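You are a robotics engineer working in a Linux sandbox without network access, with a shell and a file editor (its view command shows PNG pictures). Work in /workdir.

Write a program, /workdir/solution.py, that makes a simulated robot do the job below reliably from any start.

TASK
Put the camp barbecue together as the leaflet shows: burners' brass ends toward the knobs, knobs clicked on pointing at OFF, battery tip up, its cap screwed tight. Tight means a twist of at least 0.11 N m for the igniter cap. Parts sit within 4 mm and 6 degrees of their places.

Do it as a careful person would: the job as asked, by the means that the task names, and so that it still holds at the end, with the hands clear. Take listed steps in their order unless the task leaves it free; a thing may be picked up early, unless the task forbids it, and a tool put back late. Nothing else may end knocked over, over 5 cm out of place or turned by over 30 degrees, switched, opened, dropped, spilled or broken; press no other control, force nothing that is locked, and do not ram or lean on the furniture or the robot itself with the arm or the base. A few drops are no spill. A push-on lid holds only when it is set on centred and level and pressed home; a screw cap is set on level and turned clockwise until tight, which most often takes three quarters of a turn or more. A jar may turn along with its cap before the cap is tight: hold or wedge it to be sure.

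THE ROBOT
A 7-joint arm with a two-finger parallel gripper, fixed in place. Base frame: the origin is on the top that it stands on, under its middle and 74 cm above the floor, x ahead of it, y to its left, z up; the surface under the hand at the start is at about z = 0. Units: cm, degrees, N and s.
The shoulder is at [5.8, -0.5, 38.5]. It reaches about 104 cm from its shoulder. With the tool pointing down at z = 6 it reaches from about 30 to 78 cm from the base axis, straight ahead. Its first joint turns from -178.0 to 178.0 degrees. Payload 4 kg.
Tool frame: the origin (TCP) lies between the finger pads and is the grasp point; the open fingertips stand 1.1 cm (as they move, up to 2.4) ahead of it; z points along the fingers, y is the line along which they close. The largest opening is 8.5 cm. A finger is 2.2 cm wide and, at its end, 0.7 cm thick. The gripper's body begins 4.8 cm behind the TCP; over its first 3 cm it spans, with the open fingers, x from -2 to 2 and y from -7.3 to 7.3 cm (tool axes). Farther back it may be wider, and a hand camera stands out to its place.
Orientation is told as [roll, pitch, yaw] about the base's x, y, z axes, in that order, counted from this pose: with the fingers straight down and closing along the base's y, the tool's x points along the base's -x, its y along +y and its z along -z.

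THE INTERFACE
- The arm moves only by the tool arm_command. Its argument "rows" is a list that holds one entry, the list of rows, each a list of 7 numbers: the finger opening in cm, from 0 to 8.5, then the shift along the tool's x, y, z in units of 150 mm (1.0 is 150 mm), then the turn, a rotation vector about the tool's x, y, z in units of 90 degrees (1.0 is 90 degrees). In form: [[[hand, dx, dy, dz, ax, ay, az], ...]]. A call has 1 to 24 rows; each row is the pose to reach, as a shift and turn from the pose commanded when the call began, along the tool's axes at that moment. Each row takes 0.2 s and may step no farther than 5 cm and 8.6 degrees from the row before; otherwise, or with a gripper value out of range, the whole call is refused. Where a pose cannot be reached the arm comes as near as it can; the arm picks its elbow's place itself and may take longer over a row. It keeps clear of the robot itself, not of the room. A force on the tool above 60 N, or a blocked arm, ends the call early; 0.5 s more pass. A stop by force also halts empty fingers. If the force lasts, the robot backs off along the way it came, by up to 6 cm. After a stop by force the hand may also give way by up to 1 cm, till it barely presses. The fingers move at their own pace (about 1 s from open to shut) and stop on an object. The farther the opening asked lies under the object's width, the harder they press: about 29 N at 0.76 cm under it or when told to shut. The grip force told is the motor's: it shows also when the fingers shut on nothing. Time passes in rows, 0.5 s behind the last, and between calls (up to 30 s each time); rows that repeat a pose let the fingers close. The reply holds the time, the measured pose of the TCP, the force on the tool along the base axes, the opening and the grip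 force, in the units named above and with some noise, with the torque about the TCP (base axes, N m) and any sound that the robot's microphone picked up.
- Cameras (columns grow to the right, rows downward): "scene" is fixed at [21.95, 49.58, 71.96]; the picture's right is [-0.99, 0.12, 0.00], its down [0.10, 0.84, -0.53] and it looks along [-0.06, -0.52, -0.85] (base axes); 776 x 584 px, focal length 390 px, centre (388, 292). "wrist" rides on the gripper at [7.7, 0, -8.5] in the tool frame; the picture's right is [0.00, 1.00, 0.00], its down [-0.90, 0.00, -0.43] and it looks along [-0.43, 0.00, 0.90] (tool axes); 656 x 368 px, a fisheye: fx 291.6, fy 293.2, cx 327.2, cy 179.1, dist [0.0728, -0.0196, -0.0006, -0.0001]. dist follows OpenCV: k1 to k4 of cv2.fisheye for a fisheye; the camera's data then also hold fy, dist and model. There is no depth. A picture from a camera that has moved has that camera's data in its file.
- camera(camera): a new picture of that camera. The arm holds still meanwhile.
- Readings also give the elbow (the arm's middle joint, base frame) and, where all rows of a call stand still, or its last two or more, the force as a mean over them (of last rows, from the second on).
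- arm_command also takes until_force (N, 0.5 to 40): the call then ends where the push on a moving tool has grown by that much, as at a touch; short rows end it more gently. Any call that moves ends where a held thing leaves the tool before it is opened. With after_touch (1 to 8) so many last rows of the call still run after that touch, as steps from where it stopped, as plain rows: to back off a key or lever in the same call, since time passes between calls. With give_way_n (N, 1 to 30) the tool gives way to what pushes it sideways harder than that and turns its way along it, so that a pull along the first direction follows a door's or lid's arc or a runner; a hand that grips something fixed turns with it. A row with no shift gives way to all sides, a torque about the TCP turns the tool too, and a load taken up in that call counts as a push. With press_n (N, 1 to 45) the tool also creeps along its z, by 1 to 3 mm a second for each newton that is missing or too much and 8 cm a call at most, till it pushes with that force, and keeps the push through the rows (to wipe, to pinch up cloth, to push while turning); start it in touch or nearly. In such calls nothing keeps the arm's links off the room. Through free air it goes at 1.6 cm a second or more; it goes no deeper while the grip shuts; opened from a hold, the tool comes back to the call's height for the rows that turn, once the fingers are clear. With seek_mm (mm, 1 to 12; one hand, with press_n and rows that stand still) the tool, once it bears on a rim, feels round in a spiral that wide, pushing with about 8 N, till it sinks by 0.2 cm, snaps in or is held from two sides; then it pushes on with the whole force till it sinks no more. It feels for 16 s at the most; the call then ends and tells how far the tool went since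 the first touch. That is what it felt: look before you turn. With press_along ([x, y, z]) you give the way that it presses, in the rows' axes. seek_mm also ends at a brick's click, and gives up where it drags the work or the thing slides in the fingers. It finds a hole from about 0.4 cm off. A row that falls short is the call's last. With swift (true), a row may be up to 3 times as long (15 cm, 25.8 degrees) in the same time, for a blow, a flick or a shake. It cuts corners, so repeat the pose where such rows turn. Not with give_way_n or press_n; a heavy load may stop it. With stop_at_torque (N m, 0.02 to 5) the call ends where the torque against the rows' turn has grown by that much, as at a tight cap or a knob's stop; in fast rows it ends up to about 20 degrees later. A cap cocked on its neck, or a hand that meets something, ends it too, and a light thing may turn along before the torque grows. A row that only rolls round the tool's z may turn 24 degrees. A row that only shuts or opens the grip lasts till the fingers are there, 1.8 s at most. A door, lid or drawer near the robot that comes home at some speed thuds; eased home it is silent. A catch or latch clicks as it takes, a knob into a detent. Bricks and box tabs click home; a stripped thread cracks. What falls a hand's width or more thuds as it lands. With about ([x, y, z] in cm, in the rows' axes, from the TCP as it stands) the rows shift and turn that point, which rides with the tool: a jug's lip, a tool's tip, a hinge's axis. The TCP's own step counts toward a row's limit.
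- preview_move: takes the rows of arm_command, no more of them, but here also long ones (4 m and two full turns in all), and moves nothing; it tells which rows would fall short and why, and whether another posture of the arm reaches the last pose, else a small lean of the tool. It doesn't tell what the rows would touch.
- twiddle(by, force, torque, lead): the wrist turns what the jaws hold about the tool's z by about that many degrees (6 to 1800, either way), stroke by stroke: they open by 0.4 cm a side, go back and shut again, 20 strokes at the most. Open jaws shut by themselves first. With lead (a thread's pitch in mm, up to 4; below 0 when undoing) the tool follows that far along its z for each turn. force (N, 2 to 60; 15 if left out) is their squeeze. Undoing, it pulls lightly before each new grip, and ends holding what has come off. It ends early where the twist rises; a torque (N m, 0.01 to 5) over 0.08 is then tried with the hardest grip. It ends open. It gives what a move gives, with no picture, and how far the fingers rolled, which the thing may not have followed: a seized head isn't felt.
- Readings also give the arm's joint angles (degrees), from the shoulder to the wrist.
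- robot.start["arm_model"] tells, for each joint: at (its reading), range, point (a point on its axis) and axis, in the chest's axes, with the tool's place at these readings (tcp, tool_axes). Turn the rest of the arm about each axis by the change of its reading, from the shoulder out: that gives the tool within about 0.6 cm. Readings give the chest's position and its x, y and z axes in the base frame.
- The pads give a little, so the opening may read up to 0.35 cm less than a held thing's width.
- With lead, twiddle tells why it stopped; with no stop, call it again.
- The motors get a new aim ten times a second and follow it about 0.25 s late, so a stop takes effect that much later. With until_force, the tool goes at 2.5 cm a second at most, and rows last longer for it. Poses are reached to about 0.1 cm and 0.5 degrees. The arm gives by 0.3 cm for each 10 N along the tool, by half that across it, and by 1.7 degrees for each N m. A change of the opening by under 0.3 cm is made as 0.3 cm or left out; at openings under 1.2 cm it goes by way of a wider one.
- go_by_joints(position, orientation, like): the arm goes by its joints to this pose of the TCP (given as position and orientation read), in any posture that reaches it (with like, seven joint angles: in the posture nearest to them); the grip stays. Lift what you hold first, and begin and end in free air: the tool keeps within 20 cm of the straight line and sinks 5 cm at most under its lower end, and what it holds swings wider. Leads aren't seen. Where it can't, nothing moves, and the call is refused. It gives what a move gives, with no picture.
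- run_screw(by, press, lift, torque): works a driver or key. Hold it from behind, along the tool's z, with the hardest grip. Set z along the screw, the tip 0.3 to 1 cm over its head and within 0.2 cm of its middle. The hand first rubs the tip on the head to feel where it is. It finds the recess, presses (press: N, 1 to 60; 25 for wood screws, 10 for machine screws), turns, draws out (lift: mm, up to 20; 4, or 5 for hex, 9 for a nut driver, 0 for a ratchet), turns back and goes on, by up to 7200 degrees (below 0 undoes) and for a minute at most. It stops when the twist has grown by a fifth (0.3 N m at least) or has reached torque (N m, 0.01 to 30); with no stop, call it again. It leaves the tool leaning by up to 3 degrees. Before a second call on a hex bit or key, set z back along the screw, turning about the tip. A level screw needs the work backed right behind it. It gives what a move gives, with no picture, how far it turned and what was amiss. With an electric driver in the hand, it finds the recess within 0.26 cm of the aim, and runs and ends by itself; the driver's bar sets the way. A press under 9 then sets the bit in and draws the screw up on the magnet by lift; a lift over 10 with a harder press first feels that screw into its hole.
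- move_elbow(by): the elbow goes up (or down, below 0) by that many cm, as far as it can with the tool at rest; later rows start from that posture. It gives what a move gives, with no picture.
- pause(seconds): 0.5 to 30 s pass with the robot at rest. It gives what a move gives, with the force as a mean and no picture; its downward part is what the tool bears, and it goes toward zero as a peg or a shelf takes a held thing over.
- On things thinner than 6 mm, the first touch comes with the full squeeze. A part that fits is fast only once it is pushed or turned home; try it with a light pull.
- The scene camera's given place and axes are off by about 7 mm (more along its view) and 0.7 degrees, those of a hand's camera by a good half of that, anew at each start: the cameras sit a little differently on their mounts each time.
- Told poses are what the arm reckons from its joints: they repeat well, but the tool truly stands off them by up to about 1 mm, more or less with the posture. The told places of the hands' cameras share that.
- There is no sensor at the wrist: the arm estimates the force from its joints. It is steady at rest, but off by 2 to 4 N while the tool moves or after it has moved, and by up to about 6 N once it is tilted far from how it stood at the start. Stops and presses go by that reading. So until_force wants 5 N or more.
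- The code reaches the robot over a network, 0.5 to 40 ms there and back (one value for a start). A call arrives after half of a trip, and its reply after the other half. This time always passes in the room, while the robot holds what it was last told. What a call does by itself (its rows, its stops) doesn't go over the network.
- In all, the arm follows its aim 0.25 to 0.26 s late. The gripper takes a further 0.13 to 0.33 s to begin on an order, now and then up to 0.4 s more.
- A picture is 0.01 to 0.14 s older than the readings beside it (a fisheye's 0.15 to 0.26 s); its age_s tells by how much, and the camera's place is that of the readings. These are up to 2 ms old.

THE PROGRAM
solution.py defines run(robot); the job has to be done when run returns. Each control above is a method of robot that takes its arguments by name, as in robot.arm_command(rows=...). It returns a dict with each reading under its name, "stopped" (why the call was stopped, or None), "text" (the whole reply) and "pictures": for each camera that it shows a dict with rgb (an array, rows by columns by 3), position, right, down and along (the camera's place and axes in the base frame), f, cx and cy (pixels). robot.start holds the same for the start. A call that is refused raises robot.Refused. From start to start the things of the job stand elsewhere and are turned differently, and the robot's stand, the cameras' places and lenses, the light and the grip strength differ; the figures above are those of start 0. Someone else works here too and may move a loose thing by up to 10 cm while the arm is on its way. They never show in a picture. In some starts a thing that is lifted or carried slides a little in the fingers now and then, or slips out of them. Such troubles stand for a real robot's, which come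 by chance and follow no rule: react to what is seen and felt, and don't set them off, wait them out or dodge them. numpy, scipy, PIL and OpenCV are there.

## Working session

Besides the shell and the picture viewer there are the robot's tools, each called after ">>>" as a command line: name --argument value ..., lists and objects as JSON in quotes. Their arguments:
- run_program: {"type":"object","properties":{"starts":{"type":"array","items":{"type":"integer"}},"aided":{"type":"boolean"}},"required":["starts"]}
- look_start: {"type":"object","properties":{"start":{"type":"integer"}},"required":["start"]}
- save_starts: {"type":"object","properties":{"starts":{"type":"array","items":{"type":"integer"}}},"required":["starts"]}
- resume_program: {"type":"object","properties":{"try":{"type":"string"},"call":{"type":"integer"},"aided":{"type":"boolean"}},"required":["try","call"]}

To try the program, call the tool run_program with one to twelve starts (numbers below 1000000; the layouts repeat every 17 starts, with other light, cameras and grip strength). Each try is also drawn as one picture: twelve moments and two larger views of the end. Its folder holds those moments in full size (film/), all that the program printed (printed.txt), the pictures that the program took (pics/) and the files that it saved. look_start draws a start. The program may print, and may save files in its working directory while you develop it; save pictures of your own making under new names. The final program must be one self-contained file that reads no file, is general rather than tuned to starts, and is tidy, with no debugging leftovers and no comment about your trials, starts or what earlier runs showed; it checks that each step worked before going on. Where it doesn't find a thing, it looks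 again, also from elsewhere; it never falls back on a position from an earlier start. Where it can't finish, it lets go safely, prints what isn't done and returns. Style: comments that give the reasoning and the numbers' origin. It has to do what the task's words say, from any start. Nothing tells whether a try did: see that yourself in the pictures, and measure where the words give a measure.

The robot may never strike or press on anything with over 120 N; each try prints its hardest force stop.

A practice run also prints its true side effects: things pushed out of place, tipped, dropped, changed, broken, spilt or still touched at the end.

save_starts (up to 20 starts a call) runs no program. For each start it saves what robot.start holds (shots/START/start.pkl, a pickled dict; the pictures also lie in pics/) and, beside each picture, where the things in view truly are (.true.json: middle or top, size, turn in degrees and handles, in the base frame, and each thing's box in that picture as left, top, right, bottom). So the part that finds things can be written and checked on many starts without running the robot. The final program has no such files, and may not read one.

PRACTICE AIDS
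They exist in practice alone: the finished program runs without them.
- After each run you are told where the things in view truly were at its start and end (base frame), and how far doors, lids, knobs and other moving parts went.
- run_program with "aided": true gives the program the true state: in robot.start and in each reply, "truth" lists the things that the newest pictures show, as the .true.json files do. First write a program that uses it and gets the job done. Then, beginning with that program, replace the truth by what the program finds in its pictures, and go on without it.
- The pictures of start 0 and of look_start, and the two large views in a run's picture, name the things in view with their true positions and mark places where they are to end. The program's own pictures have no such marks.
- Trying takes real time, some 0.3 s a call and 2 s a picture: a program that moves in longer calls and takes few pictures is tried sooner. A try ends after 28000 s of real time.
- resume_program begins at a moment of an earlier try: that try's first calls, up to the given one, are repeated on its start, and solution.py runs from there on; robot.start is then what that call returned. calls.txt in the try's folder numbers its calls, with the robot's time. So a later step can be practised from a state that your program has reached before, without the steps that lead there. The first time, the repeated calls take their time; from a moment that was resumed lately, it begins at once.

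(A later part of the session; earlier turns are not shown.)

```bash
cd /workdir; cp -r src old/src_0845; wc -l src/*; ls runs | tail -8; cat mk.sh lg.sh
```

```text
   213 src/a_geom.py
    74 src/b_shapes.py
   362 src/c_view.py
   172 src/d_kinds.py
   142 src/e_arm.py
   590 src/f_job.py
   101 src/m0.py
    50 src/x_collect.py
    33 src/x_drop.py
    23 src/x_survey.py
    90 src/z_debug.py
  1850 total
032_start27
032_start29
032_start30
032_start31
033_start127
033_start128
033_start129
033_start130
cd /workdir; cat src/a_geom.py src/b_shapes.py src/c_view.py src/d_kinds.py src/e_arm.py src/f_job.py > final.py
if [ "$1" = final ]; then cp final.py solution.py; else cat final.py src/z_debug.py > solution.py; fi
python -c "import final" 
# compact view of a log
sed -e 's/stopped in row [0-9]*: the force on the tool changed.*/touch/' -e 's/stopped in row [0-9]*: //' -e 's/; the commanded pose.*//' -e 's/arm_command //' -e 's/array(//g' -e 's/  */ /g' -e 's/cpu[0-9.]* //' -e "s/'until_force'/uf/" $1/log.txt | cut -c1-${2:-170}
```

```bash
cd /workdir; cat src/f_job.py
```

```text
# ----------------------------------------------------------------------------------------------
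# The job.
# ----------------------------------------------------------------------------------------------

OVERHEAD = 31  # the fingers pass over the leaflet, which at 26.5 cm is the tallest thing around
CLEAR = 21  # they pass over a part that has fallen into the barbecue and sticks up from it
HOVER = 13  # a held part passes over the knobs that are already on, whose tops are at 12.5 cm
BACK = 3.5  # the tool comes and goes this far along its own axis, which frees the fingertips
ROOMY = 0.8  # four times the error of a measured pose: more room makes a grasp no safer
# Where to offer a part to its seat, try after try, in steps of about the seats' play.
FEELERS = [(0, 0), (0, 0), (0, 0.2), (0, -0.2), (0.2, 0), (-0.2, 0), (0, 0.4), (0, -0.4)]
TRIES = 12  # for each step; pulling a part nearer or turning it over takes one, too


@dataclasses.dataclass(eq=False)
class Part:
    kind: Kind
    pose: np.ndarray

    def thing(self, frame=SAME):
        return Thing(self.kind.shape, frame @ self.pose)

    def middle(self):
        return apply(self.pose, self.kind.shape.middle)

    def upright(self):
        """Whether it stands on the table as it should, to twice the error of a hunt."""
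        return tilt(self.pose) < 4 and abs(self.pose[2, 3]) < 0.4

    def among(self, parts):
        return any(part.kind is self.kind and apart(part.pose, self.pose) < 0.7 for part in parts)


class Job:
    def __init__(self, robot):
        self.robot, self.arm = robot, Arm(robot)
        self.mount = MOUNT
        self.barbecue = None  # its pose
        self.chart = None  # of the table
        self.fixed = [Thing(STAND, SAME)]
        self.loose = []  # parts whose poses are known
        self.leads = []  # kinds of missing parts, each with a spot to hunt round
        self.fitted = []  # parts in their seats, with poses in the barbecue's frame
        self.held = None  # the part in the hand, with its pose in the tool frame
        self.grasp = None  # how it is held
        self.tried = []  # the tool poses of the grasps so far; another go prefers another grasp
        self.astray = True  # whether all has to be looked at afresh

    def wanted(self):
        return collections.Counter(kind for kind, _ in STEPS[len(self.fitted):])

    def missing(self):
        return self.wanted() - collections.Counter(part.kind for part in self.loose)

    # Keeping clear.

    def obstacles(self, but=None):
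        things = self.fixed + [part.thing() for part in self.loose if part is not but]
        if self.barbecue is not None:
            things += [Thing(BARBECUE, self.barbecue)] + [part.thing(self.barbecue) for part in self.fitted]
        return things

    def room(self, tool, width, held=None, but=None):
        """How near the hand, and what it holds, comes to anything else."""
        moving, things = [Thing(hand(round(width, 1)), tool), Thing(WRIST, tool)], self.obstacles(but)
        if held:
            moving.append(held.thing(tool))
            things.append(Thing(TABLE, SAME))
        return min((gap(one, other) for other in things for one in moving
                    if apart(tool, other.pose) < other.shape.radius + 40), default=3.0)

    def travel(self, goal, lowest=0.0):
        """Up, across and down again, no higher than it takes to pass everything by 1.5 cm."""
        arm = self.arm
        way = [arm.aim, *arm.sweep(goal), goal]
        slope = np.linspace(arm.aim[2, 3], goal[2, 3], len(way))
        for height in np.arange(max(lowest, slope.min()), 48, 1.0):
            path = [arm.drawn_in(at_height(pose, max(height, z))) for pose, z in zip(way, slope)]
            if all(self.room(pose, arm.width, self.held) > 1.5 for pose in path):
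                arm.follow(path + [goal], step=2 if self.held else 4)
                return
        raise Setback("there is no free way")

    # Looking.

    def look(self):
        """A picture of the hand camera, taken once the arm has come to rest."""
        arm = self.arm
        arm.rest()
        picture = self.robot.camera(camera="wrist")["pictures"]["wrist"]
        view = View(picture, arm.pose @ self.mount, [Thing(hand(round(arm.width, 1)), arm.pose)])
        view.screens = [Thing(BARBECUE, self.barbecue)] if self.barbecue is not None else []
        return view

    def look_down(self, pose, lowest=0.0):
        """A list of one view from about this pose, leaned or raised as reach and room ask; or of none."""
        arm = self.arm
        arm.grip(WIDEST)
        for rise, lean in itertools.product((0, 5, 10), (0, 10, -10, 20, -20, 30, 40)):
            tool = arm.leaned(shift(z=rise) @ pose @ DOWN, lean)
            if arm.reaches(tool) and self.room(tool, WIDEST) > 1.6:
                self.travel(tool, lowest)
                arm.raise_elbow()
                return [self.look()]
        return []

    def spot_barbecue(self):
        """Finds the barbecue to a few centimetres, which is enough to aim the hand camera."""
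        picture = self.robot.camera(camera="scene")["pictures"]["scene"]
        pose = np.eye(4)
        pose[:3] = np.transpose([picture[key] for key in ("right", "down", "along", "position")])
        views = [View(picture, pose)]
        for bearing in (0, 40, -40, None):
            chart = Chart(views, shift(45, 0), (55, 70), 1.0)
            for pose, _ in chart.search(BARBECUE_PROBES, np.arange(0, 360, 6), 15, 0.55):
                return pose
            if bearing is not None:
                views = self.look_down(spin(z=bearing) @ shift(45, 0, 36) @ spin(z=180), OVERHEAD)
        raise Setback("the barbecue is not to be seen")

    def measure_barbecue(self):
        """Views from four sides give both the barbecue's pose and how the camera sits on the hand."""
        if self.barbecue is None:
            self.barbecue = self.spot_barbecue()
        views = []
        for x, y, z, yaw in ((0, -3, 30, -90), (-4, -4, 30, 0), (5, -4, 24, 180), (0, -8, CLEAR, 90)):
            views += self.look_down(self.barbecue @ shift(x, y, z) @ spin(z=yaw), 0 if views else OVERHEAD)
            found = Chart(views, self.barbecue, (32, 32), 0.5).search(
                BARBECUE_PROBES, np.arange(0, 360, 2), 15, 0.5)
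            if not found:
                self.barbecue = None
                raise Setback("the barbecue is not where it seemed to be")
            self.barbecue = found[0][0]
        for view in views:
            view.screens = []

        def place(numbers, view):
            return view.pose @ inv(view.pose @ nudge(numbers[3:])) @ slid(self.barbecue, numbers)

        numbers, share = fit(TOP, views, place, [2, 2, 3, 1, 1, 1, 2, 2, 2], (16, 12, 8, 5, 3, 2, 2))
        if share < 0.25:  # a true fit meets about half of the edges, a false one a tenth
            raise Setback("the barbecue's edges cannot be made out")
        self.barbecue, self.mount = slid(self.barbecue, numbers), self.mount @ nudge(numbers[3:])

    def recognise(self):
        """What looks like a wanted part on the chart, best first, each with whether it is believed."""
        finds, parts = [], {}
        for kind in self.wanted():
            yaws = [0] if kind.turns is ROUND else np.arange(0, 360 / len(kind.turns), 30 / kind.shape.radius)
            for spot, score in self.chart.search(kind.probes, yaws, 2.5, 0.7 * kind.least):
                points = apply(spot, kind.shape.points[::5])
                views = sorted(self.chart.views,
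                               key=lambda view: apart(view.pose, spot) - 100 * view.shows(points).mean())
                numbers, share = fit(kind.shape, views[:3], lambda numbers, _: slid(spot, numbers),
                                     [1, 1, 0.01 if kind.turns is ROUND else 40], (9, 6, 4, 3, 2))
                finds.append((score > kind.least and share > 0.1, score + share / 4, kind, slid(spot, numbers)))
        for believed, _, kind, pose in sorted(finds, key=lambda find: find[:2], reverse=True):
            # Of two finds that overlap, the weaker one is a misreading of the stronger.
            core = apply(pose, 0.8 * kind.shape.points)
            if not (any(other.kind.shape.spans(apply(inv(other.pose), core)) for other in parts)
                    or any(other.shape.distance(apply(inv(other.pose), core)).min() < 0
                           for other in self.fixed + [Thing(BARBECUE, self.barbecue)])):
                parts[Part(kind, pose)] = believed
        return parts

    def survey(self, offset):
        """Charts the table and notes the parts on it. What is gone or unsure becomes a lead."""
        views = []
        for x, y in ((26, -2), (52, -22), (26, -24), (0, -24), (-24, -22), (-44, -22), (-36, -6)):
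            views += self.look_down(self.barbecue @ shift(x + offset, y + offset / 2, 30) @ spin(z=90))
        for view in views:
            view.blinds += view.screens
        self.chart = Chart(views, self.barbecue @ shift(3, -6), (85, 42), 0.33)
        for pose, _ in self.chart.search(LEAFLET_PROBES, np.arange(-40, 41, 2), 50, 0.75)[:1]:
            self.fixed[1:] = [Thing(LEAFLET, pose)]
        known = [part for part in self.loose if part.upright()]
        for part in self.loose:
            if part not in known:
                self.lose(part)
        fallen, self.loose = {kind for _, kind, _ in self.leads}, []
        for part, believed in self.recognise().items():
            # From afar, a part that has fallen over may pass for an upright one.
            if believed and self.missing()[part.kind] and (part.kind not in fallen or part.among(known)):
                self.loose.append(part)
            else:
                self.leads.append((2 - believed, part.kind, part.middle()))
        for part in known:
            if not part.among(self.loose):
                self.lose(part)

    def lose(self, part):
        """Notes where to hunt for a part: under where it was last, and then farther round."""
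        spot = np.minimum(part.middle(), [np.inf, np.inf, 7.5])  # half-way up the tallest place it may be in
        self.leads += [(0, part.kind, spot), (4, part.kind, spot)]
        self.leads += [(3, part.kind, spot + 1.4 * RANGE * np.array([cos(way), sin(way), 0])) for way in ROUND[::2]]

    def follow_leads(self):
        self.leads.sort(key=lambda lead: lead[0])
        while self.leads:
            _, kind, spot = self.leads[0]
            if self.missing()[kind]:
                self.examine(kind, spot)
            del self.leads[0]

    def examine(self, kind, spot):
        """Hunts for a part in views from four sides. A find counts once the views are centred on it."""
        for _ in range(3):
            # The hand stays over the part of the table that the survey has shown to be free.
            x, y, z = np.clip(apply(inv(self.barbecue), spot), (-62, -34, 3), (62, 18, 12))
            above = self.barbecue @ shift(x, y, z + 15) @ spin(z=20)
            views = [view for yaw in range(0, 360, 90)  # set off sideways, so that the fingers hide little
                     for view in self.look_down(above @ spin(z=yaw) @ shift(y=6), CLEAR)]
            sureness, pose = hunt(kind.shape, views, spot, self.obstacles()) if views[1:] else (0, None)
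            if sureness < 0.8 * kind.sure:
                return
            part = Part(kind, pose)
            if sureness > kind.sure and np.linalg.norm(part.middle() - spot) < 4:
                self.note(part)
                return
            spot = part.middle()

    def note(self, part):
        """Notes a part that was hunted for. A long one may have fallen right into its seat."""
        kind, seat = STEPS[len(self.fitted)]
        offsets = (inv(self.barbecue @ seat @ spin(z=turn)) @ part.pose for turn in kind.turns)
        if part.kind is kind and kind.shape.long and any(near(offset, 0.35, 3) for offset in offsets):
            self.fitted.append(Part(kind, seat))
        elif part.upright():
            self.loose.append(Part(part.kind, shift(*part.pose[:2, 3]) @ spin(z=heading(part.pose))))
        else:
            self.loose.append(part)

    def remeasure(self, part):
        """A last look at an upright part from just over it: someone may have moved it."""
        kind, view, finds = part.kind, self.look(), []
        # Several beginnings, lest the outline settle on the next facet.
        for aside, reaches in itertools.product((0, 0.3, -0.3), [(20, 14, 9, 6, 4, 3, 2), (3, 3, 3, 2)]):
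            pose = part.pose @ shift(aside)
            numbers, share = fit(kind.shape, [view], lambda numbers, _: slid(pose, numbers),
                                 [1, 1, 0.01 if kind.turns is ROUND else 20], reaches)
            finds.append((share, slid(pose, numbers)))
        _, pose = max(finds, key=lambda find: find[0])
        if apart(pose, part.pose) > 1 or confirms(view, kind.shape, pose) < 0.7 * kind.sure:
            raise Setback(f"the {kind.name} is no longer where it lay")
        part.pose = pose

    def measure_held(self, view):
        tool, held, shape = self.arm.pose, self.held, self.held.kind.shape
        if not self.holds():
            raise Setback(f"the {held.kind.name} has slipped")
        numbers, _ = fit(shape, [view], lambda numbers, _: tool @ nudge(numbers) @ held.pose,
                         self.grasp.play, (32, 24, 14, 8, 5, 3, 2)[0 if shape.long else 2:])
        if shape.long and confirms(view, shape, tool @ nudge(numbers) @ held.pose) < 0.13:  # a third of usual
            raise Setback(f"the {held.kind.name} does not sit in the fingers as it should")
        held.pose = nudge(numbers) @ held.pose

    def track_barbecue(self, view):
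        """Seen in one picture with the held part, the arm's own error drops out."""
        view.screens = [self.held.thing(self.arm.pose)] + [part.thing(self.barbecue) for part in self.fitted]
        numbers, _ = fit(TOP, [view], lambda numbers, _: slid(self.barbecue, numbers), [0.1] * 3, (8, 5, 3, 2))
        # Half of the usual share, which is less once the griddle hides the rim.
        if confirms(view, TOP, slid(self.barbecue, numbers)) < (0.2 if self.wanted()[GRIDDLES] else 0.1):
            raise Setback("the barbecue has moved")
        return slid(self.barbecue, numbers)

    def check_seat(self):
        """Looks at the part that was let go last. If it is not in its seat, it is hunted for."""
        part = self.fitted[-1]
        kind, seat = part.kind, self.barbecue @ part.pose @ shift(z=-THREAD * (part.kind is CAPS))
        yaw = np.copysign(90, wrap(heading(self.arm.aim) - heading(seat)))
        views = self.look_down(at_height(seat, CLEAR) @ spin(z=yaw))
        if not views:
            raise Setback(f"the {kind.name}'s seat cannot be looked at")
        numbers, share = fit(kind.shape, views, lambda numbers, _: seat @ nudge(numbers), [0.5, 0.5, 0.3, 2, 2, 10])
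        # Even a flame guard, dark in the dark firebox, shows twice this share. A small part is
< truncated lines 276-293 >
...t`."""
        tool, room = pose @ grasp.pose, ROOMY
        if least >= ROOMY or not grasp.suits(pose):
            return 0
        way = [tool] + [shift(z=z) @ tool @ shift(z=-BACK) for z in (0, 4, 8)]
        for step in way:
            if room > least:
                room = min(room, self.room(step, grasp.opening, but=part))
        return room if room > least and self.reaches(way[0], way[-1]) else 0

    def plan(self, parts, grasps, placing):
        """Which part to take, how to hold it and where to put it: roomy first, then upright."""
        best, plan = -np.inf, None
        for part, grasp in itertools.product(parts, sorted(grasps, key=lambda grasp: grasp.cost)):
            repeats = sum(np.abs(part.pose @ grasp.pose - tool).max() < 0.4 for tool in self.tried)
            cost = grasp.cost + 0.3 * repeats
            room = self.access(part, part.pose, grasp, max(best + cost, 0.1))
            place = placing(part, grasp) if room else None
            if place is not None and room - cost - tilt(place) / 40 > best:
                best, plan = room - cost - tilt(place) / 40, (part, grasp, place)
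        return plan

    def seating(self, seat, part, grasp):
        """The pose, in the barbecue's frame, in which to lower a part so that the hand has room.

        Beside a wall the part is rolled a little away from it and settles when it is let go."""
        def awkwardness(turn):
            if part.kind.turns is ROUND:  # the camera to the front, where it sees most
                return abs(wrap(heading(spin(z=turn) @ grasp.pose) - 90))
            return abs(wrap(heading(self.barbecue) + turn - heading(part.pose)))

        rolls = (0, 3, 6, 9, 12) if part.kind.shape.long else [0]
        for roll, turn in itertools.product(rolls, sorted(part.kind.turns, key=awkwardness)):
            place = seat @ part.kind.shape.grounded(spin(y=-np.sign(seat[0, 3]) * roll) @ spin(z=turn))
            tool = shift(z=part.kind.drop) @ self.barbecue @ place @ grasp.pose
            if (all(self.room(shift(z=z) @ tool, grasp.release, but=part) > 0.2 for z in (0, 2, 4))
                    and self.arm.reaches(tool)):
                return place
        return None

    def clearing(self, part, grasp):
        """A bare spot on the table to lay a part on, and from which a better grasp can take it."""
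        shape, sequels = part.kind.shape, part.kind.sequels(grasp)
        x, y, _ = self.chart.grid[::6, ::6].reshape(-1, 3).T
        spots = apply(self.chart.frame, np.c_[x, y, 0 * x])
        spots = spots[np.abs(np.linalg.norm(spots, axis=1) - 53) < 17]  # the easy part of the reach
        options = []
        for yaw in ROUND if sequels else ():
            outline = apply(spin(z=yaw) @ grasp.laid, shape.points[::len(shape.points) // 40])
            turning = abs(wrap(yaw + heading(grasp.laid @ grasp.pose) - heading(part.pose @ grasp.pose)))
            bare = self.chart.bare(spots[:, None] + outline).min(axis=1)
            merit = np.minimum(bare, 6) - np.linalg.norm(spots - part.middle(), axis=1) / 20 - turning / 180
            options += [(merit[i], shift(*spots[i]) @ spin(z=yaw)) for i in np.argsort(-merit)[:20:4] if bare[i] > 1]
        for _, spot in sorted(options, key=lambda option: -option[0]):
            laid = spot @ grasp.laid
            if (all(gap(Thing(shape, laid), other) > 1.5 for other in self.obstacles(but=part))
                    and self.access(part, laid, grasp, 0.7)
                    and any(self.access(part, laid, other, 0.7) for other in sequels)):
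                return spot
        return None

    def way_up(self, tool):
        """How to lift the held part: straight up, or else drawn aside, as from under a handle."""
        def room(way):
            poses = way + [shift(z=z) @ way[-1] for z in (2, 4, 6, 8)]
            return min(0.5, *(self.room(pose, self.arm.width, self.held) for pose in poses))

        over = tool @ shift(z=-BACK)
        ways = [[shift(z=BACK) @ tool], [over]]
        ways += [[over, shift(far * cos(way), far * sin(way)) @ over] for far in (2.5, 5) for way in ROUND]
        return ways[0] if room(ways[0]) > 0.3 else max(ways, key=room)

    def landing(self, part):
        """The nearest spot within reach where the part has room whichever way it may turn."""
        disc = Shape(rod(part.kind.shape.radius, (0, 3), sides=12), spacing=2)
        for far, way in itertools.product(range(5, 45, 2), range(0, 360, 10)):
            spot = shift(far * cos(way), far * sin(way)) @ shift(*part.pose[:3, 3])
            if (self.arm.reaches(shift(*2 * self.arm.outward(spot)) @ spot @ spin(z=180) @ DOWN)
                    and apart(spot, SAME) < apart(part.pose, SAME)
                    and all(gap(Thing(disc, spot), other) > 0.3 for other in self.obstacles(but=part))):
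                return spot
        raise Setback(f"there is nowhere to pull the {part.kind.name} to")

    # Handling.

    def drag(self, part):
        """Pulls a grate that is too far off for a grasp nearer, with the fingertips between its bars."""
        arm = self.arm
        pull = self.landing(part)[:3, 3] - part.pose[:3, 3]
        across, along, _ = -arm.outward(part.pose) @ part.pose[:3, :3]
        # Where the bars run toward the robot, the fingers straddle one; else they share a slot.
        straddle = abs(along) > 0.5
        opening = BARS / abs(along) - 0.7 if straddle else 0
        lead = apply(part.pose, (np.sign(across) * BARS * (1 if straddle else 1.5), 5 * along, 0))
        corner = shift(-1.1, 0, fingertip(opening))

        def fingers_at(spot, z):
            """The fingertips' lower edge at a spot, leaning no more than reach asks."""
            x, y, _ = outward = arm.outward(shift(*spot))
            facing = shift(*spot[:2], z) @ spin(z=np.degrees(np.arctan2(-y, -x)))
            for lean in range(10, 56, 5):
                tool = facing @ spin(y=lean) @ DOWN @ inv(corner)
                if arm.reaches(shift(*outward) @ tool):
                    return tool
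            raise Setback(f"the {part.kind.name} is out of reach")

        arm.grip(opening)
        self.travel(fingers_at(lead, 4))
        arm.settle(fingers_at(lead, 2))
        arm.follow([fingers_at(lead, 0.3)], step=0.25, until_force=6)
        # Should they have met a bar, 0.4 cm of the arm's give (12 N) drops them into the next slot.
        z = max((arm.pose @ corner)[2, 3] - 0.4, 0.3)
        path = [fingers_at(lead + way, z) for way in np.linspace(0 * pull, pull + 3 * unit(pull), 16)]
        arm.follow(itertools.takewhile(lambda tool: self.room(tool, opening, but=part) > 1.5, path), step=1)
        arm.follow([shift(z=BACK) @ arm.aim], step=1)
        self.astray = True

    def holds(self):
        return abs(self.arm.width - self.grasp.width) < 0.17 + 0.05 * self.grasp.width

    def take(self, part, grasp):
        arm, self.grasp = self.arm, grasp
        over = part.pose @ grasp.pose @ shift(z=-BACK)
        arm.grip(grasp.opening)
        self.travel(shift(z=8) @ over)
        arm.raise_elbow()
        arm.creep([over])
        if part.upright():
            self.remeasure(part)
        tool = part.pose @ grasp.pose
        arm.settle(tool @ shift(z=-BACK))
        self.tried.append(tool)
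        if self.descend(tool, 0) > 0.3:
            raise Setback(f"the fingers met something on their way to the {part.kind.name}")
        arm.grip(0)
        if not self.holds():
            raise Setback(f"the fingers did not close on the {part.kind.name}")
        # The pads centre the part between them; any other miss of the arm stays in the grip.
        x, _, z = apply(inv(arm.pose), tool[:3, 3])
        self.held = Part(part.kind, shift(x, 0, z) @ inv(grasp.pose))
        self.loose.remove(part)
        arm.creep(self.way_up(tool))

    def descend(self, tool, beyond, slack=0.3):
        """Feels its way to a pose, or `beyond` cm under it. Tells how far above it the tool stopped."""
        arm = self.arm
        for _ in range(2):  # the force reading is rough, so an early stop is tried again
            near = arm.aim[2, 3] < tool[2, 3] + 2
            if near or not arm.follow([shift(z=1.5) @ tool if beyond else tool], step=0.5, until_force=7):
                arm.follow([shift(z=-beyond) @ tool], step=0.2, until_force=6)
            if arm.pose[2, 3] < tool[2, 3] + slack:
                break
        return arm.pose[2, 3] - tool[2, 3]

    def line_up(self, place):
        """Holds the part over its place and looks at both. Tells where the place is."""
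        arm, held = self.arm, self.held
        hover = at_height(self.barbecue @ place, HOVER) @ inv(held.pose)
        # A long part's end is lost against the firebox; it shows well over the deck or the table.
        ahead = shift(*5 * unit(hover[:3, 0] * [1, 1, 0])) @ hover
        self.travel(ahead if held.kind.shape.long and arm.reaches(ahead) else hover, hover[2, 3])
        arm.raise_elbow()
        view = self.look()
        self.measure_held(view)
        return self.track_barbecue(view) @ place

    def lower(self, place):
        """Brings the held part to its seat, where the fingers still hold it."""
        arm, held = self.arm, self.held
        slack = 0.35 + held.kind.drop  # a part that has missed its seat stands 0.4 cm higher or more
        for feeler in FEELERS:
            seat = shift(*self.barbecue[:3, :2] @ feeler) @ self.line_up(place)
            arm.follow([at_height(seat, HOVER) @ inv(held.pose)], step=2)
            arm.settle(at_height(seat, 12 if held.kind is CAPS else 11.3) @ inv(held.pose))
            height = self.descend(seat @ inv(held.pose), 0.8, slack)
            if self.click_on(height) if held.kind is KNOBS else height < slack:
                return
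            arm.follow([at_height(arm.aim @ held.pose, HOVER) @ inv(held.pose)], step=1)
        raise Setback(f"the {held.kind.name} does not go into its seat")

    def click_on(self, height):
        """A knob's bore has next to no play, so it feels for its stem. It snaps on at 15 to 20 N."""
        arm = self.arm
        arm.sounds = ""
        arm.press(22, **({"seek_mm": 5} if height > 0.35 else {}))
        if "snap" not in arm.sounds and (arm.pose @ self.held.pose)[2, 3] < 10.3:
            arm.press(30)
        return "snap" in arm.sounds

    def screw_tight(self):
        """The thread has a 2 mm lead and about three turns; 0.2 N m is well over what is asked."""
        arm = self.arm
        for _ in range(4):
            stopped = arm.note(self.robot.twiddle(by=540, force=20, torque=0.2, lead=2))
            arm.aim, arm.opening = arm.pose, arm.width
            if stopped and "rose to the torque" in stopped:
                return
        raise Setback("the cap does not come tight")

    def let_go(self, opening):
        """Opens and takes the hand up, clear of everything."""
        arm = self.arm
        arm.grip(opening)
        if self.held:
            self.lose(Part(self.held.kind, arm.pose @ self.held.pose))
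        self.held = None
        back = arm.drawn_in(arm.aim @ shift(z=-BACK))
        arm.follow([back], step=1)
        arm.follow([arm.drawn_in(at_height(back, max(back[2, 3], CLEAR)))])

    def rearrange(self, parts):
        """Turns a fallen part toward upright, or moves a part to where the hand gets at it better."""
        plan = self.plan(parts, parts[0].kind.rescues, self.clearing)
        if not plan:
            raise Setback(f"there is no room for the fingers at the {parts[0].kind.name}")
        part, grasp, spot = plan
        self.take(part, grasp)
        tool = spot @ grasp.laid @ inv(self.held.pose)
        self.travel(shift(z=BACK) @ tool)
        self.descend(tool, 0.1)
        self.let_go(grasp.release)
        self.follow_leads()

    def withdraw(self):
        """Puts a held part back where it came from and takes the hand away."""
        arm = self.arm
        arm.rest(1.5)  # fingers that have lost their part shut in this time
        if self.held and arm.opening == 0 and arm.width > 0.12:
            arm.follow([arm.drawn_in(shift(z=BACK) @ arm.aim)], step=1)
            # A part that has swung round in the fingers may hang down by its whole length.
            self.travel(shift(z=8) @ self.tried[-1] @ shift(z=-BACK), 0 if self.holds() else OVERHEAD)
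            self.descend(self.tried[-1], 0.5)
        self.let_go(min(max(arm.width + 0.8, 1.3), WIDEST))

    # The steps.

    def install(self, kind, seat):
        """One go at bringing a part to its seat; it may only get as far as making the part ready."""
        parts = sorted((part for part in self.loose if part.kind is kind),
                       key=lambda part: apart(part.pose, self.barbecue))
        if not parts and kind is BATTERIES:  # no hunt finds it if it has slipped into its well
            self.fitted.append(Part(kind, seat))
            return
        if not parts:
            raise Setback(f"no {kind.name} is to be seen")
        # One that has fallen on the barbecue, whose floor is 2.5 cm up, is in the way of the others.
        parts = [part for part in parts if part.middle()[2] > 2.6] or parts
        plan = self.plan(parts, kind.grasps, functools.partial(self.seating, seat))
        if plan:
            part, grasp, place = plan
            self.take(part, grasp)
            self.lower(place)
            if kind is CAPS:
                self.screw_tight()
            self.fitted.append(Part(kind, seat))
            self.let_go(grasp.release)
        elif kind is GRATES and parts[0].upright() and apart(parts[0].pose, SAME) > 70:
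            self.drag(parts[0])
        else:
            self.rearrange(parts)

    def take_stock(self, offset):
        if self.barbecue is not None:
            self.withdraw()
        self.measure_barbecue()
        self.survey(offset)
        self.follow_leads()
        self.astray = False

    def manage(self, step):
        """Does a step, looking afresh after each setback. Tells whether it got done."""
        for attempt in range(TRIES):
            try:
                if self.astray:
                    self.take_stock((0, 0, 6, -6)[attempt % 4])
                if len(self.fitted) == step:
                    self.install(*STEPS[step])
                if len(self.fitted) > step:
                    self.check_seat()
                if len(self.fitted) > step:
                    return True
            except (Setback, self.robot.Refused) as setback:
                print(f"Looking again, since {setback}")
                self.astray = True
        return False


def run(robot):
    job = Job(robot)
    done = sum(1 for _ in itertools.takewhile(job.manage, range(len(STEPS))))
    if done == len(STEPS):
        print("The barbecue is put together.")
    else:
        print("Not done: " + ", ".join(kind.name for kind, _ in STEPS[done:]))
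    try:
        job.withdraw()
    except (Setback, robot.Refused) as setback:
        print(f"The hand may not be clear, since {setback}")
```

```bash
cd /workdir; sed -n 268,298p src/f_job.py; cat src/e_arm.py src/d_kinds.py
```

```text
        part = self.fitted[-1]
        kind, seat = part.kind, self.barbecue @ part.pose @ shift(z=-THREAD * (part.kind is CAPS))
        yaw = np.copysign(90, wrap(heading(self.arm.aim) - heading(seat)))
        views = self.look_down(at_height(seat, CLEAR) @ spin(z=yaw))
        if not views:
            raise Setback(f"the {kind.name}'s seat cannot be looked at")
        numbers, share = fit(kind.shape, views, lambda numbers, _: seat @ nudge(numbers), [0.5, 0.5, 0.3, 2, 2, 10])
        # Even a flame guard, dark in the dark firebox, shows twice this share. A small part is
        # centred by its socket, but one view tells its place less well.
        if share > 0.05 and near(nudge(numbers), 0.4 if kind.shape.long else 0.7, 5):
            self.leads = []
            return
        self.fitted.pop()
        self.follow_leads()
        if self.missing()[kind]:
            raise Setback(f"the {kind.name} is not to be seen in its seat")

    # Planning.

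    def reaches(self, *tools):
        """A tool that leans far keeps its wrist near the barbecue: what stands farther off is not known."""
        return self.arm.reaches(*tools) and all(
            apart(tool @ shift(*self.arm.wrist), self.barbecue) < 62 for tool in tools if tilt(tool) < 145)

    def access(self, part, pose, grasp, least=0.1):
        """The hand's room in taking a part that lies in this pose; 0 if it is under `least`."""
        tool, room = pose @ grasp.pose, ROOMY
        if least >= ROOMY or not grasp.suits(pose):
            return 0
        way = [tool] + [shift(z=z) @ tool @ shift(z=-BACK) for z in (0, 4, 8)]
        for step in way:
# ----------------------------------------------------------------------------------------------
# The arm.
# ----------------------------------------------------------------------------------------------

class Setback(Exception):
    """A step did not go as planned: the program looks afresh and tries again."""


class Arm:
    """Moves the tool to poses in the base frame; `aim` is the pose that was last commanded."""

    def __init__(self, robot):
        self.robot = robot
        model, chest = robot.start["arm_model"], robot.start["chest position"]
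        self.home_joints = np.array(model["at"])
        self.limits = np.array(model["range"])[:, 1] - [15, 5, 105, 0, 15, 12, 15]
        self.pivots, self.axes = np.add(model["point"], chest), unit(np.array(model["axis"]))
        self.home = shift(*np.add(model["tcp"], chest))
        self.home[:3, :3] = Rotation.from_matrix(np.transpose(model["tool_axes"])).as_matrix()
        self.wrist = [0, 0, -np.linalg.norm(self.home[:3, 3] - self.pivots[5])]  # in the tool frame
        self.sounds = ""
        self.note(robot.start)
        self.aim, self.opening = self.pose, WIDEST

    def note(self, reply):
        self.reply, self.width = reply, reply["width"]
        self.sounds += str(reply.get("heard", ""))
        turn = Rotation.from_euler("xyz", reply["orientation"], degrees=True)
        self.pose = shift(*reply["position"]) @ spin(*turn.as_rotvec(degrees=True)) @ DOWN
        return reply["stopped"]

    def forward(self, joints):
        """The tool's pose at these joint angles, and each joint's pivot and axis."""
        pose, pivots, axes = SAME, [], []
        for pivot, axis, angle in zip(self.pivots, self.axes, joints - self.home_joints):
            pivots.append(apply(pose, pivot))
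            axes.append(pose[:3, :3] @ axis)
            pose = pose @ about(pivot, spin(*axis * angle))
        return pose @ self.home, np.array(pivots), np.array(axes)

    def outward(self, pose):
        """The level direction from the first joint to a pose."""
        return unit((pose[:3, 3] - self.pivots[0]) * [1, 1, 0])

    def drawn_in(self, pose):
        """The pose, shifted level until the arm is neither quite stretched nor quite folded."""
        x, y, z = apply(pose, self.wrist) - self.pivots[1]
        # Upper arm and forearm are 42 and 31.5 cm long, and the elbow bends by 140 degrees at most.
        least, most = np.sqrt(np.maximum(np.square([27, 72.5]) - z ** 2, 0))
        scale = np.clip(np.hypot(x, y), least, most) / np.hypot(x, y) - 1
        return shift(scale * x, scale * y) @ pose

    def joints_for(self, pose):
        """Joint angles for a pose with the elbow up, or None where it is out of easy reach."""
        if apart(self.drawn_in(pose), pose) > 0:
            return None
        x, y, _ = self.outward(pose @ shift(*self.wrist))
        bearing = np.degrees(np.arctan2(y, x))
        joints = np.array([bearing, 35, 0, 85, 0, 60, wrap(heading(pose) - bearing + 180)])
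        for _ in range(40):
            joints = np.clip(joints, -self.limits, self.limits)
            tool, pivots, axes = self.forward(joints)
            error = np.r_[pose[:3, 3] - tool[:3, 3], 20 * np.radians(turn_of(pose @ inv(tool)))]
            if np.linalg.norm(error) < 0.1:
                return joints
            slopes = np.vstack([np.cross(axes, tool[:3, 3] - pivots).T, 20 * axes.T])
            # The upper arm twists only where the others cannot do it; a joint at its limit stays.
            eased = slopes * [1, 1, 0.05, 1, 1, 1, 1] * (np.abs(joints) < self.limits)
            step = np.degrees(eased.T @ np.linalg.solve(slopes @ eased.T + 0.2 * np.eye(6), error))
            joints += step * 20 / max(20, np.abs(step).max())
        return None

    def reaches(self, *poses):
        return all(self.joints_for(pose) is not None for pose in poses)

    def leaned(self, pose, angle):
        """The pose with its fingers swung away from the robot, which lengthens the reach."""
        return about(pose[:3, 3], spin(*np.cross(self.outward(pose), [0, 0, angle]))) @ pose

    def follow(self, poses, step=4.0, hold=0, **options):
        """Goes through the poses, `step` cm a row. Tells whether a touch that was asked for came."""
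        path = [self.aim]
        for pose in poses:
            start, leg = path[-1], inv(path[-1]) @ pose
            leg = np.r_[leg[:3, 3], turn_of(leg)]
            count = np.ceil(max(np.linalg.norm(leg[:3]) / step, np.linalg.norm(leg[3:]) / 8, 0.5))
            path += [start @ nudge(leg * (i + 1) / count) for i in range(int(count))]
        path = path[1:] + path[-1:] * hold
        for first in range(0, len(path), 20):  # 20 rows stay under half a turn
            legs = inv(self.aim) @ np.array(path[first:first + 20])
            rows = [[self.opening, *(leg[:3, 3] / 15).tolist(), *(turn_of(leg) / 90).tolist()]
                    for leg in legs]
            stopped = self.note(self.robot.arm_command(rows=[rows], **options))
            self.aim = self.aim @ legs[-1]
            missed = np.linalg.norm(self.aim[:3, 3] - self.pose[:3, 3]) > 1
            if stopped or missed or "press_n" in options:
                self.aim = self.pose
                if options and "left the tool" not in (stopped or ""):
                    return True
                raise Setback(stopped or "the arm fell short of its aim")
        return False

    def creep(self, poses):
        """Goes where nothing should be in the way. 15 N is well over the force reading's drift."""
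        if self.follow(poses, step=0.5, until_force=15):
            raise Setback("something is in the hand's way")

    def rest(self, seconds=0.5):
        self.note(self.robot.pause(seconds=seconds))

    def settle(self, pose):
        """Goes to a pose in free air and takes out the arm's sag under its load."""
        self.follow([pose], step=1.5)
        self.rest()
        if np.linalg.norm(pose[:3, 3] - self.pose[:3, 3]) > 0.05:
            self.aim = self.pose  # rows are relative, so the correction stays in all later moves
            self.follow([pose])

    def press(self, force, **options):
        """Pushes straight down, however the tool leans."""
        self.follow([self.aim], hold=5, press_n=force, press_along=(-self.aim[2, :3]).tolist(), **options)
        self.aim = shift(z=-0.05 * force) @ self.pose  # the push comes from aiming deeper than it gets

    def grip(self, opening):
        if opening != self.opening:
            self.opening = float(opening)
            self.note(self.robot.arm_command(rows=[[[self.opening, 0, 0, 0, 0, 0, 0]]]))

    def raise_elbow(self):
        """Turning the wrist makes the elbow wander sideways; the plans count on it being up."""
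        if abs(self.reply["joint angles"][2]) > 30:
            self.note(self.robot.move_elbow(by=30))

    def sweep(self, goal):
        """Poses on the way to a goal as the joints would take it, so that none meets its stop."""
        first, last = np.array(self.reply["joint angles"]), self.joints_for(goal)
        if last is None:
            raise Setback("a place is out of reach")
        count = int(max(np.abs(last - first).max() / 7, apart(self.aim, goal) / 3.5)) + 1
        return [self.forward(first + (last - first) * i / count)[0] for i in range(1, count)]


# ----------------------------------------------------------------------------------------------
# The parts: how each is recognised, how it may be held, and where it belongs.
# ----------------------------------------------------------------------------------------------

ROUND = range(0, 360, 30)
STEEPEST = 56  # a tool that leans more than this has its wrist on the table
# How far a part may be off in the grip, along and about the tool's axes. The pads centre it and
# square it up. A small one is half hidden by the fingers: a picture only tells how far it sank.
LONG_PLAY = [0.5, 0.05, 0.5, 1, 3, 0.5]
SMALL_PLAY = [0.03, 0.01, 0.3, 0.01, 0.5, 0.01]


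@dataclasses.dataclass(eq=False)
class Grasp:
    cost: float  # weighed against the hand's room in cm
    pose: np.ndarray  # of the tool, in the part's frame
    width: float  # of the part between the pads
    opening: float  # of the fingers as they come
    release: float  # and as they go
    play: list
    rest: int = 0  # the best of the kind's rests that it can be laid down in
    laid: np.ndarray = dataclasses.field(default_factory=SAME.copy)  # the part's pose for that

    def lowest(self, tool):
        """The height of the hand's lowest corner, open or shut."""
        return min(shape.lowest(tool) for shape in (hand(self.width), hand(self.opening), WRIST))

    def suits(self, pose):
        """Whether the table leaves room for this grasp on a part in that pose."""
        return tilt(pose @ self.pose) > 180 - STEEPEST and self.lowest(pose @ self.pose) > 0.05


def grasps(tip, width, openings, release, yaws=(90, -90), pitches=(0,), spots=((0, 0),), cost=0.0,
           play=LONG_PLAY):
    """Grasps from above. `tip` is the height of the fingers' lowest corner; a pitch turns the tool
    about the closing line. Upright, central and wide open is best."""
    return [Grasp(cost + abs(pitch) / 100 + abs(y) / 20 + (yaw < 0) / 100 + (openings[0] - opening) / 4,
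                  shift(x, y, tip + cos(pitch) + 1.1 * abs(sin(pitch))) @ spin(z=yaw) @ spin(y=pitch)
                  @ DOWN @ shift(z=1 - fingertip(width)), width, opening, release, play)
            for yaw in yaws for pitch in pitches for x, y in spots for opening in openings]


def pinches(point, turns, width, bites, spots=(0,)):
    """Grasps for a fallen part: from above once it is turned so, reaching `bites` cm past the point."""
    return [dataclasses.replace(grasp, pose=shift(*point) @ inv(turn) @ grasp.pose)
            for turn in turns for bite in bites
            for grasp in grasps(-bite, width, (width + 1.3, width + 0.7), width + 1, cost=(bites[0] - bite) / 2,
                                pitches=(0, 15, -15, 30, -30, 40, -40, 50, -50), spots=[(0, y) for y in spots])]


def wood_round(x, y):
    return [patch("wood", 0.8, [s * x], np.linspace(1 - y, y - 1, 8)) for s in (1, -1)] + [
        patch("wood", 0.8, np.linspace(1.3 - x, x - 1.3, 4), (-y, y))]


@dataclasses.dataclass(eq=False)
class Kind:
    name: str
    shape: Shape
    probes: list  # the colours on and round it, as it stands on the table
    # The lowest scores that are believed; each lies between those of true finds and of false ones.
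    least: float  # of the probes
    sure: float  # of a hunt; a close look is asked for 0.7 of it
    grasps: list  # for taking it to its seat
    pinches: list  # for taking it up when it has fallen
    rests: list  # ways to lay it down, each a list of turns: upright, then those that lead there
    give: float  # how far from upright it can be let go: half the angle at which it would tip
    turns: tuple = (0,)  # the yaws that leave it looking the same
    drop: float = 0.0  # how far over its seat the fingers may be stopped; the walls then guide it

    def rescues(self):
        """The pinches that fit round the part, each with the best way to lay it down."""
        fitting = (self.laying(grasp) for grasp in self.pinches
                   if gap(Thing(WRIST, grasp.pose), Thing(self.shape, SAME)) > 0.5)
        return sorted((grasp for grasp in fitting if grasp), key=lambda grasp: grasp.cost)

    def laying(self, grasp):
        for rest, turns in enumerate([[SAME], *self.rests]):
            turn = max(turns, key=lambda turn: tilt(turn @ grasp.pose))
            axis = unit(np.cross((turn @ grasp.pose)[:3, 2], [0, 0, -1]))
            give = 0 if rest else self.give
            for angle in np.arange(0, give + 1, 5):
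                laid = self.shape.grounded(spin(*axis * angle) @ turn @ shift(*-self.shape.middle))
                fall = max(0.1 - grasp.lowest(laid @ grasp.pose), 0)  # where the hand would meet the table
                if tilt(laid @ grasp.pose) > 180 - STEEPEST and fall <= give / 35:
                    cost = grasp.cost + 2 * rest + angle / 50 + fall / 2 + (180 - tilt(laid @ grasp.pose)) / 100
                    return dataclasses.replace(grasp, cost=cost, rest=rest, laid=shift(z=fall) @ laid)
        return None

    def sequels(self, grasp):
        """The best few grasps that get the part further once this one has laid it down."""
        better = [other for other in self.rescues if other.rest < grasp.rest] or self.grasps[:1]
        return list(itertools.islice((other for other in better if other.suits(grasp.laid)), 4))


ALONG = [(0, 0), (0, 2), (0, -2)]
ON_END = [spin(x=90), spin(x=-90)]
ON_SIDE = [spin(x=90) @ spin(z=yaw) for yaw in range(0, 360, 15)]
UPRIGHT = [spin(z=yaw) for yaw in range(0, 180, 15)]
UPSIDE_DOWN = [spin(x=180) @ turn for turn in UPRIGHT]

BURNERS = Kind(
    "burner", TUBE,
    [patch("white", 1.2, (-0.6, 0.6), np.linspace(-4.5, 6.8, 10)),
     patch("brass", 1.2, (-0.5, 0.5), (-6.8, -5.9)), *wood_round(1.8, 8)], 0.72, 0.42,
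    grasps(0.25, 2.2, (3.5, 2.9), 3.0, pitches=(0, 15, -15, 30, -30), spots=ALONG),
    [grasp for roll, width in ((0, 2.2), (51, 2.0), (90, 1.6), (129, 2.0))  # its four pairs of faces
     for grasp in pinches(TUBE.middle, [spin(y=roll), spin(y=roll + 180)], width, [0.6], (0, 3, -3, 6, -6))],
    rests=[ON_END, [spin(y=180)], [spin(y=90), spin(y=-90)]], give=15)
GUARDS = Kind(
    "flame guard", GUARD,
    [*(patch("grey", 1.2, (s * 0.6, s * 1.7), np.linspace(-7.6, 7.6, 9)) for s in (1, -1)),
     *wood_round(2.9, 8.9)], 0.86, 0.27,
    grasps(0.15, 4.4, (5.6, 5.1), 5.2, pitches=(0, 15, -15, 30, -30), spots=ALONG),
    pinches((0, 0, 0.45), [SAME, spin(y=180)], 4.4, (0.6, 0.3, 0), (0, 3, -3, 6, -6)),
    rests=[ON_END, [spin(y=180)]], give=30, turns=(0, 180))
# The griddle is wider than the hand opens, so it is taken by a wall.
GRIDDLES = Kind(
    "griddle", GRIDDLE,
    [patch("dark", 0.8, np.linspace(-3.8, 3.8, 7), np.linspace(-8.2, 8.2, 9)), *wood_round(5.4, 9.6)], 0.9, 0.4,
    grasps(0.45, 0.3, (1.9, 1.3), 1.0, pitches=(0, 8, -8, 16, -16), spots=[(4.22, 0), (-4.22, 0)]),
    [grasp for x in (4.22, -4.22) for grasp in pinches((x, 0, 1.4), [SAME], 0.3, [0.8], (0, 3, -3))],
    rests=[], give=10, turns=(0, 180))
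# A grate is taken round its three middle bars.
GRATES = Kind(
    "grate", GRATE,
    [patch("dark", 0.8, BARS * np.arange(-2, 3), np.linspace(-8.4, 8.4, 9)),
     patch("wood", 0.5, BARS * np.arange(-1.5, 2), np.linspace(-7, 7, 8)), *wood_round(5.2, 9.6)], 0.78, 0.4,
    grasps(0.12, 4.64, [5.3], 5.3, pitches=(0, 8, -8, 16, -16, 24, -24)),
    [grasp for grasp in pinches(GRATE.middle, [SAME], 4.64, [0.35], (0, 3, -3)) if grasp.opening < 5.5],
    rests=[], give=10, turns=(0, 180))
BATTERIES = Kind(
    "battery", BATTERY,
    [ring("blue", 0.2, 0.2), ring("grey", 0.4, 0.2), ring("grey", 4.8, 0.3), ring("wood", 2.5, 2)], 0.66, 0.38,
    grasps(2.7, 1.36, [3.0], 2.4, yaws=ROUND, pitches=(0, 15, -15, 30), play=SMALL_PLAY)
    + grasps(3.2, 1.36, [2.6], 2.4, yaws=range(0, 360, 8), pitches=(30, 37, 44, 51), play=SMALL_PLAY),
    pinches(BATTERY.middle, ON_SIDE, 1.36, [0.55], (0, -1)) + pinches((0, 0, 2), UPSIDE_DOWN, 1.36, [0.5]),
    rests=[ON_SIDE], give=0, turns=ROUND, drop=1.1)
CAPS = Kind(
    "igniter cap", CAP, [ring("red", 2.7, 0.4), ring("dark", 2.7, 1.2), ring("wood", 1.2, 2.5)], 0.68, 0.45,
    grasps(0.9, 2.96, (4.4, 3.8), 4.4, yaws=ROUND, play=SMALL_PLAY),
    pinches(CAP.middle, ON_SIDE + UPRIGHT + UPSIDE_DOWN, 2.96, [1.1]),
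    rests=[ON_SIDE], give=20, turns=ROUND)
# A knob is taken by its blade, which the pads square up; failing that, round its base.
KNOBS = Kind(
    "knob", KNOB,
    [ring("dark", 0.8, 1.3), patch("white", 2.7, [0], (0.6, 0.9, 1.2)), ring("wood", 1.2, 2.5)], 0.75, 0.45,
    grasps(1.25, 1.2, [2.6], 2.2, pitches=(0, 12, -12, 24, -24), play=SMALL_PLAY)
    + grasps(0.2, 3.38, [4.6], 4.2, yaws=range(0, 360, 45), pitches=(0, 12), cost=0.4,
             play=[0.1, 0.1, 0.3, 0.01, 0.5, 10]),
    pinches((0, 0, 0.56), ON_SIDE + UPSIDE_DOWN, 3.38, [1.2]) + pinches((0, 0, 0.56), UPRIGHT, 3.38, [0.4]),
    rests=[ON_SIDE], give=35)

# The leaflet's steps, with each part's seat in the barbecue's frame.
STEPS = ([(BURNERS, shift(x, 0, 4.4)) for x in (-9, 0, 9)]
         + [(GUARDS, shift(x, 0, 6.6)) for x in (-9, 0, 9)]
         + [(GRIDDLES, shift(-9.05, 0, 9.2)), (GRATES, shift(0, 0, 9.2)), (GRATES, shift(9.05, 0, 9.2))]
         + [(BATTERIES, shift(*WELL, 6.8)), (CAPS, shift(*WELL, 10.3))]
         + [(KNOBS, shift(*at, 9.8)) for at in STEMS])

BARBECUE_PROBES = [
    patch("red", 9.7, np.linspace(-12.5, 12.5, 11), (-15.5, -13, -10.7)),
    patch("dark", 9.7, np.linspace(-8, 8, 5), np.linspace(-5, 5, 4)),
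    ("red", 10.4, np.array([(x, y) for x in (-13.8, 13.8) for y in np.linspace(-9, 9, 7)]
                           + [(x, 9.3) for x in np.linspace(-12, 12, 9)]))]
LEAFLET_PROBES = [
    patch("white", 0.7, np.linspace(-20, 20, 21), [-9.3]), patch("wood", 0, np.linspace(-20, 20, 21), [-10.4]),
    patch("white", 1.5, (-20.4, 20.4), [-8.9]), patch("wood", 1.5, (-21.7, 21.7), [-8.9]),
    patch("white", 9, (-20.3, 20.3), [-5.2])]
```

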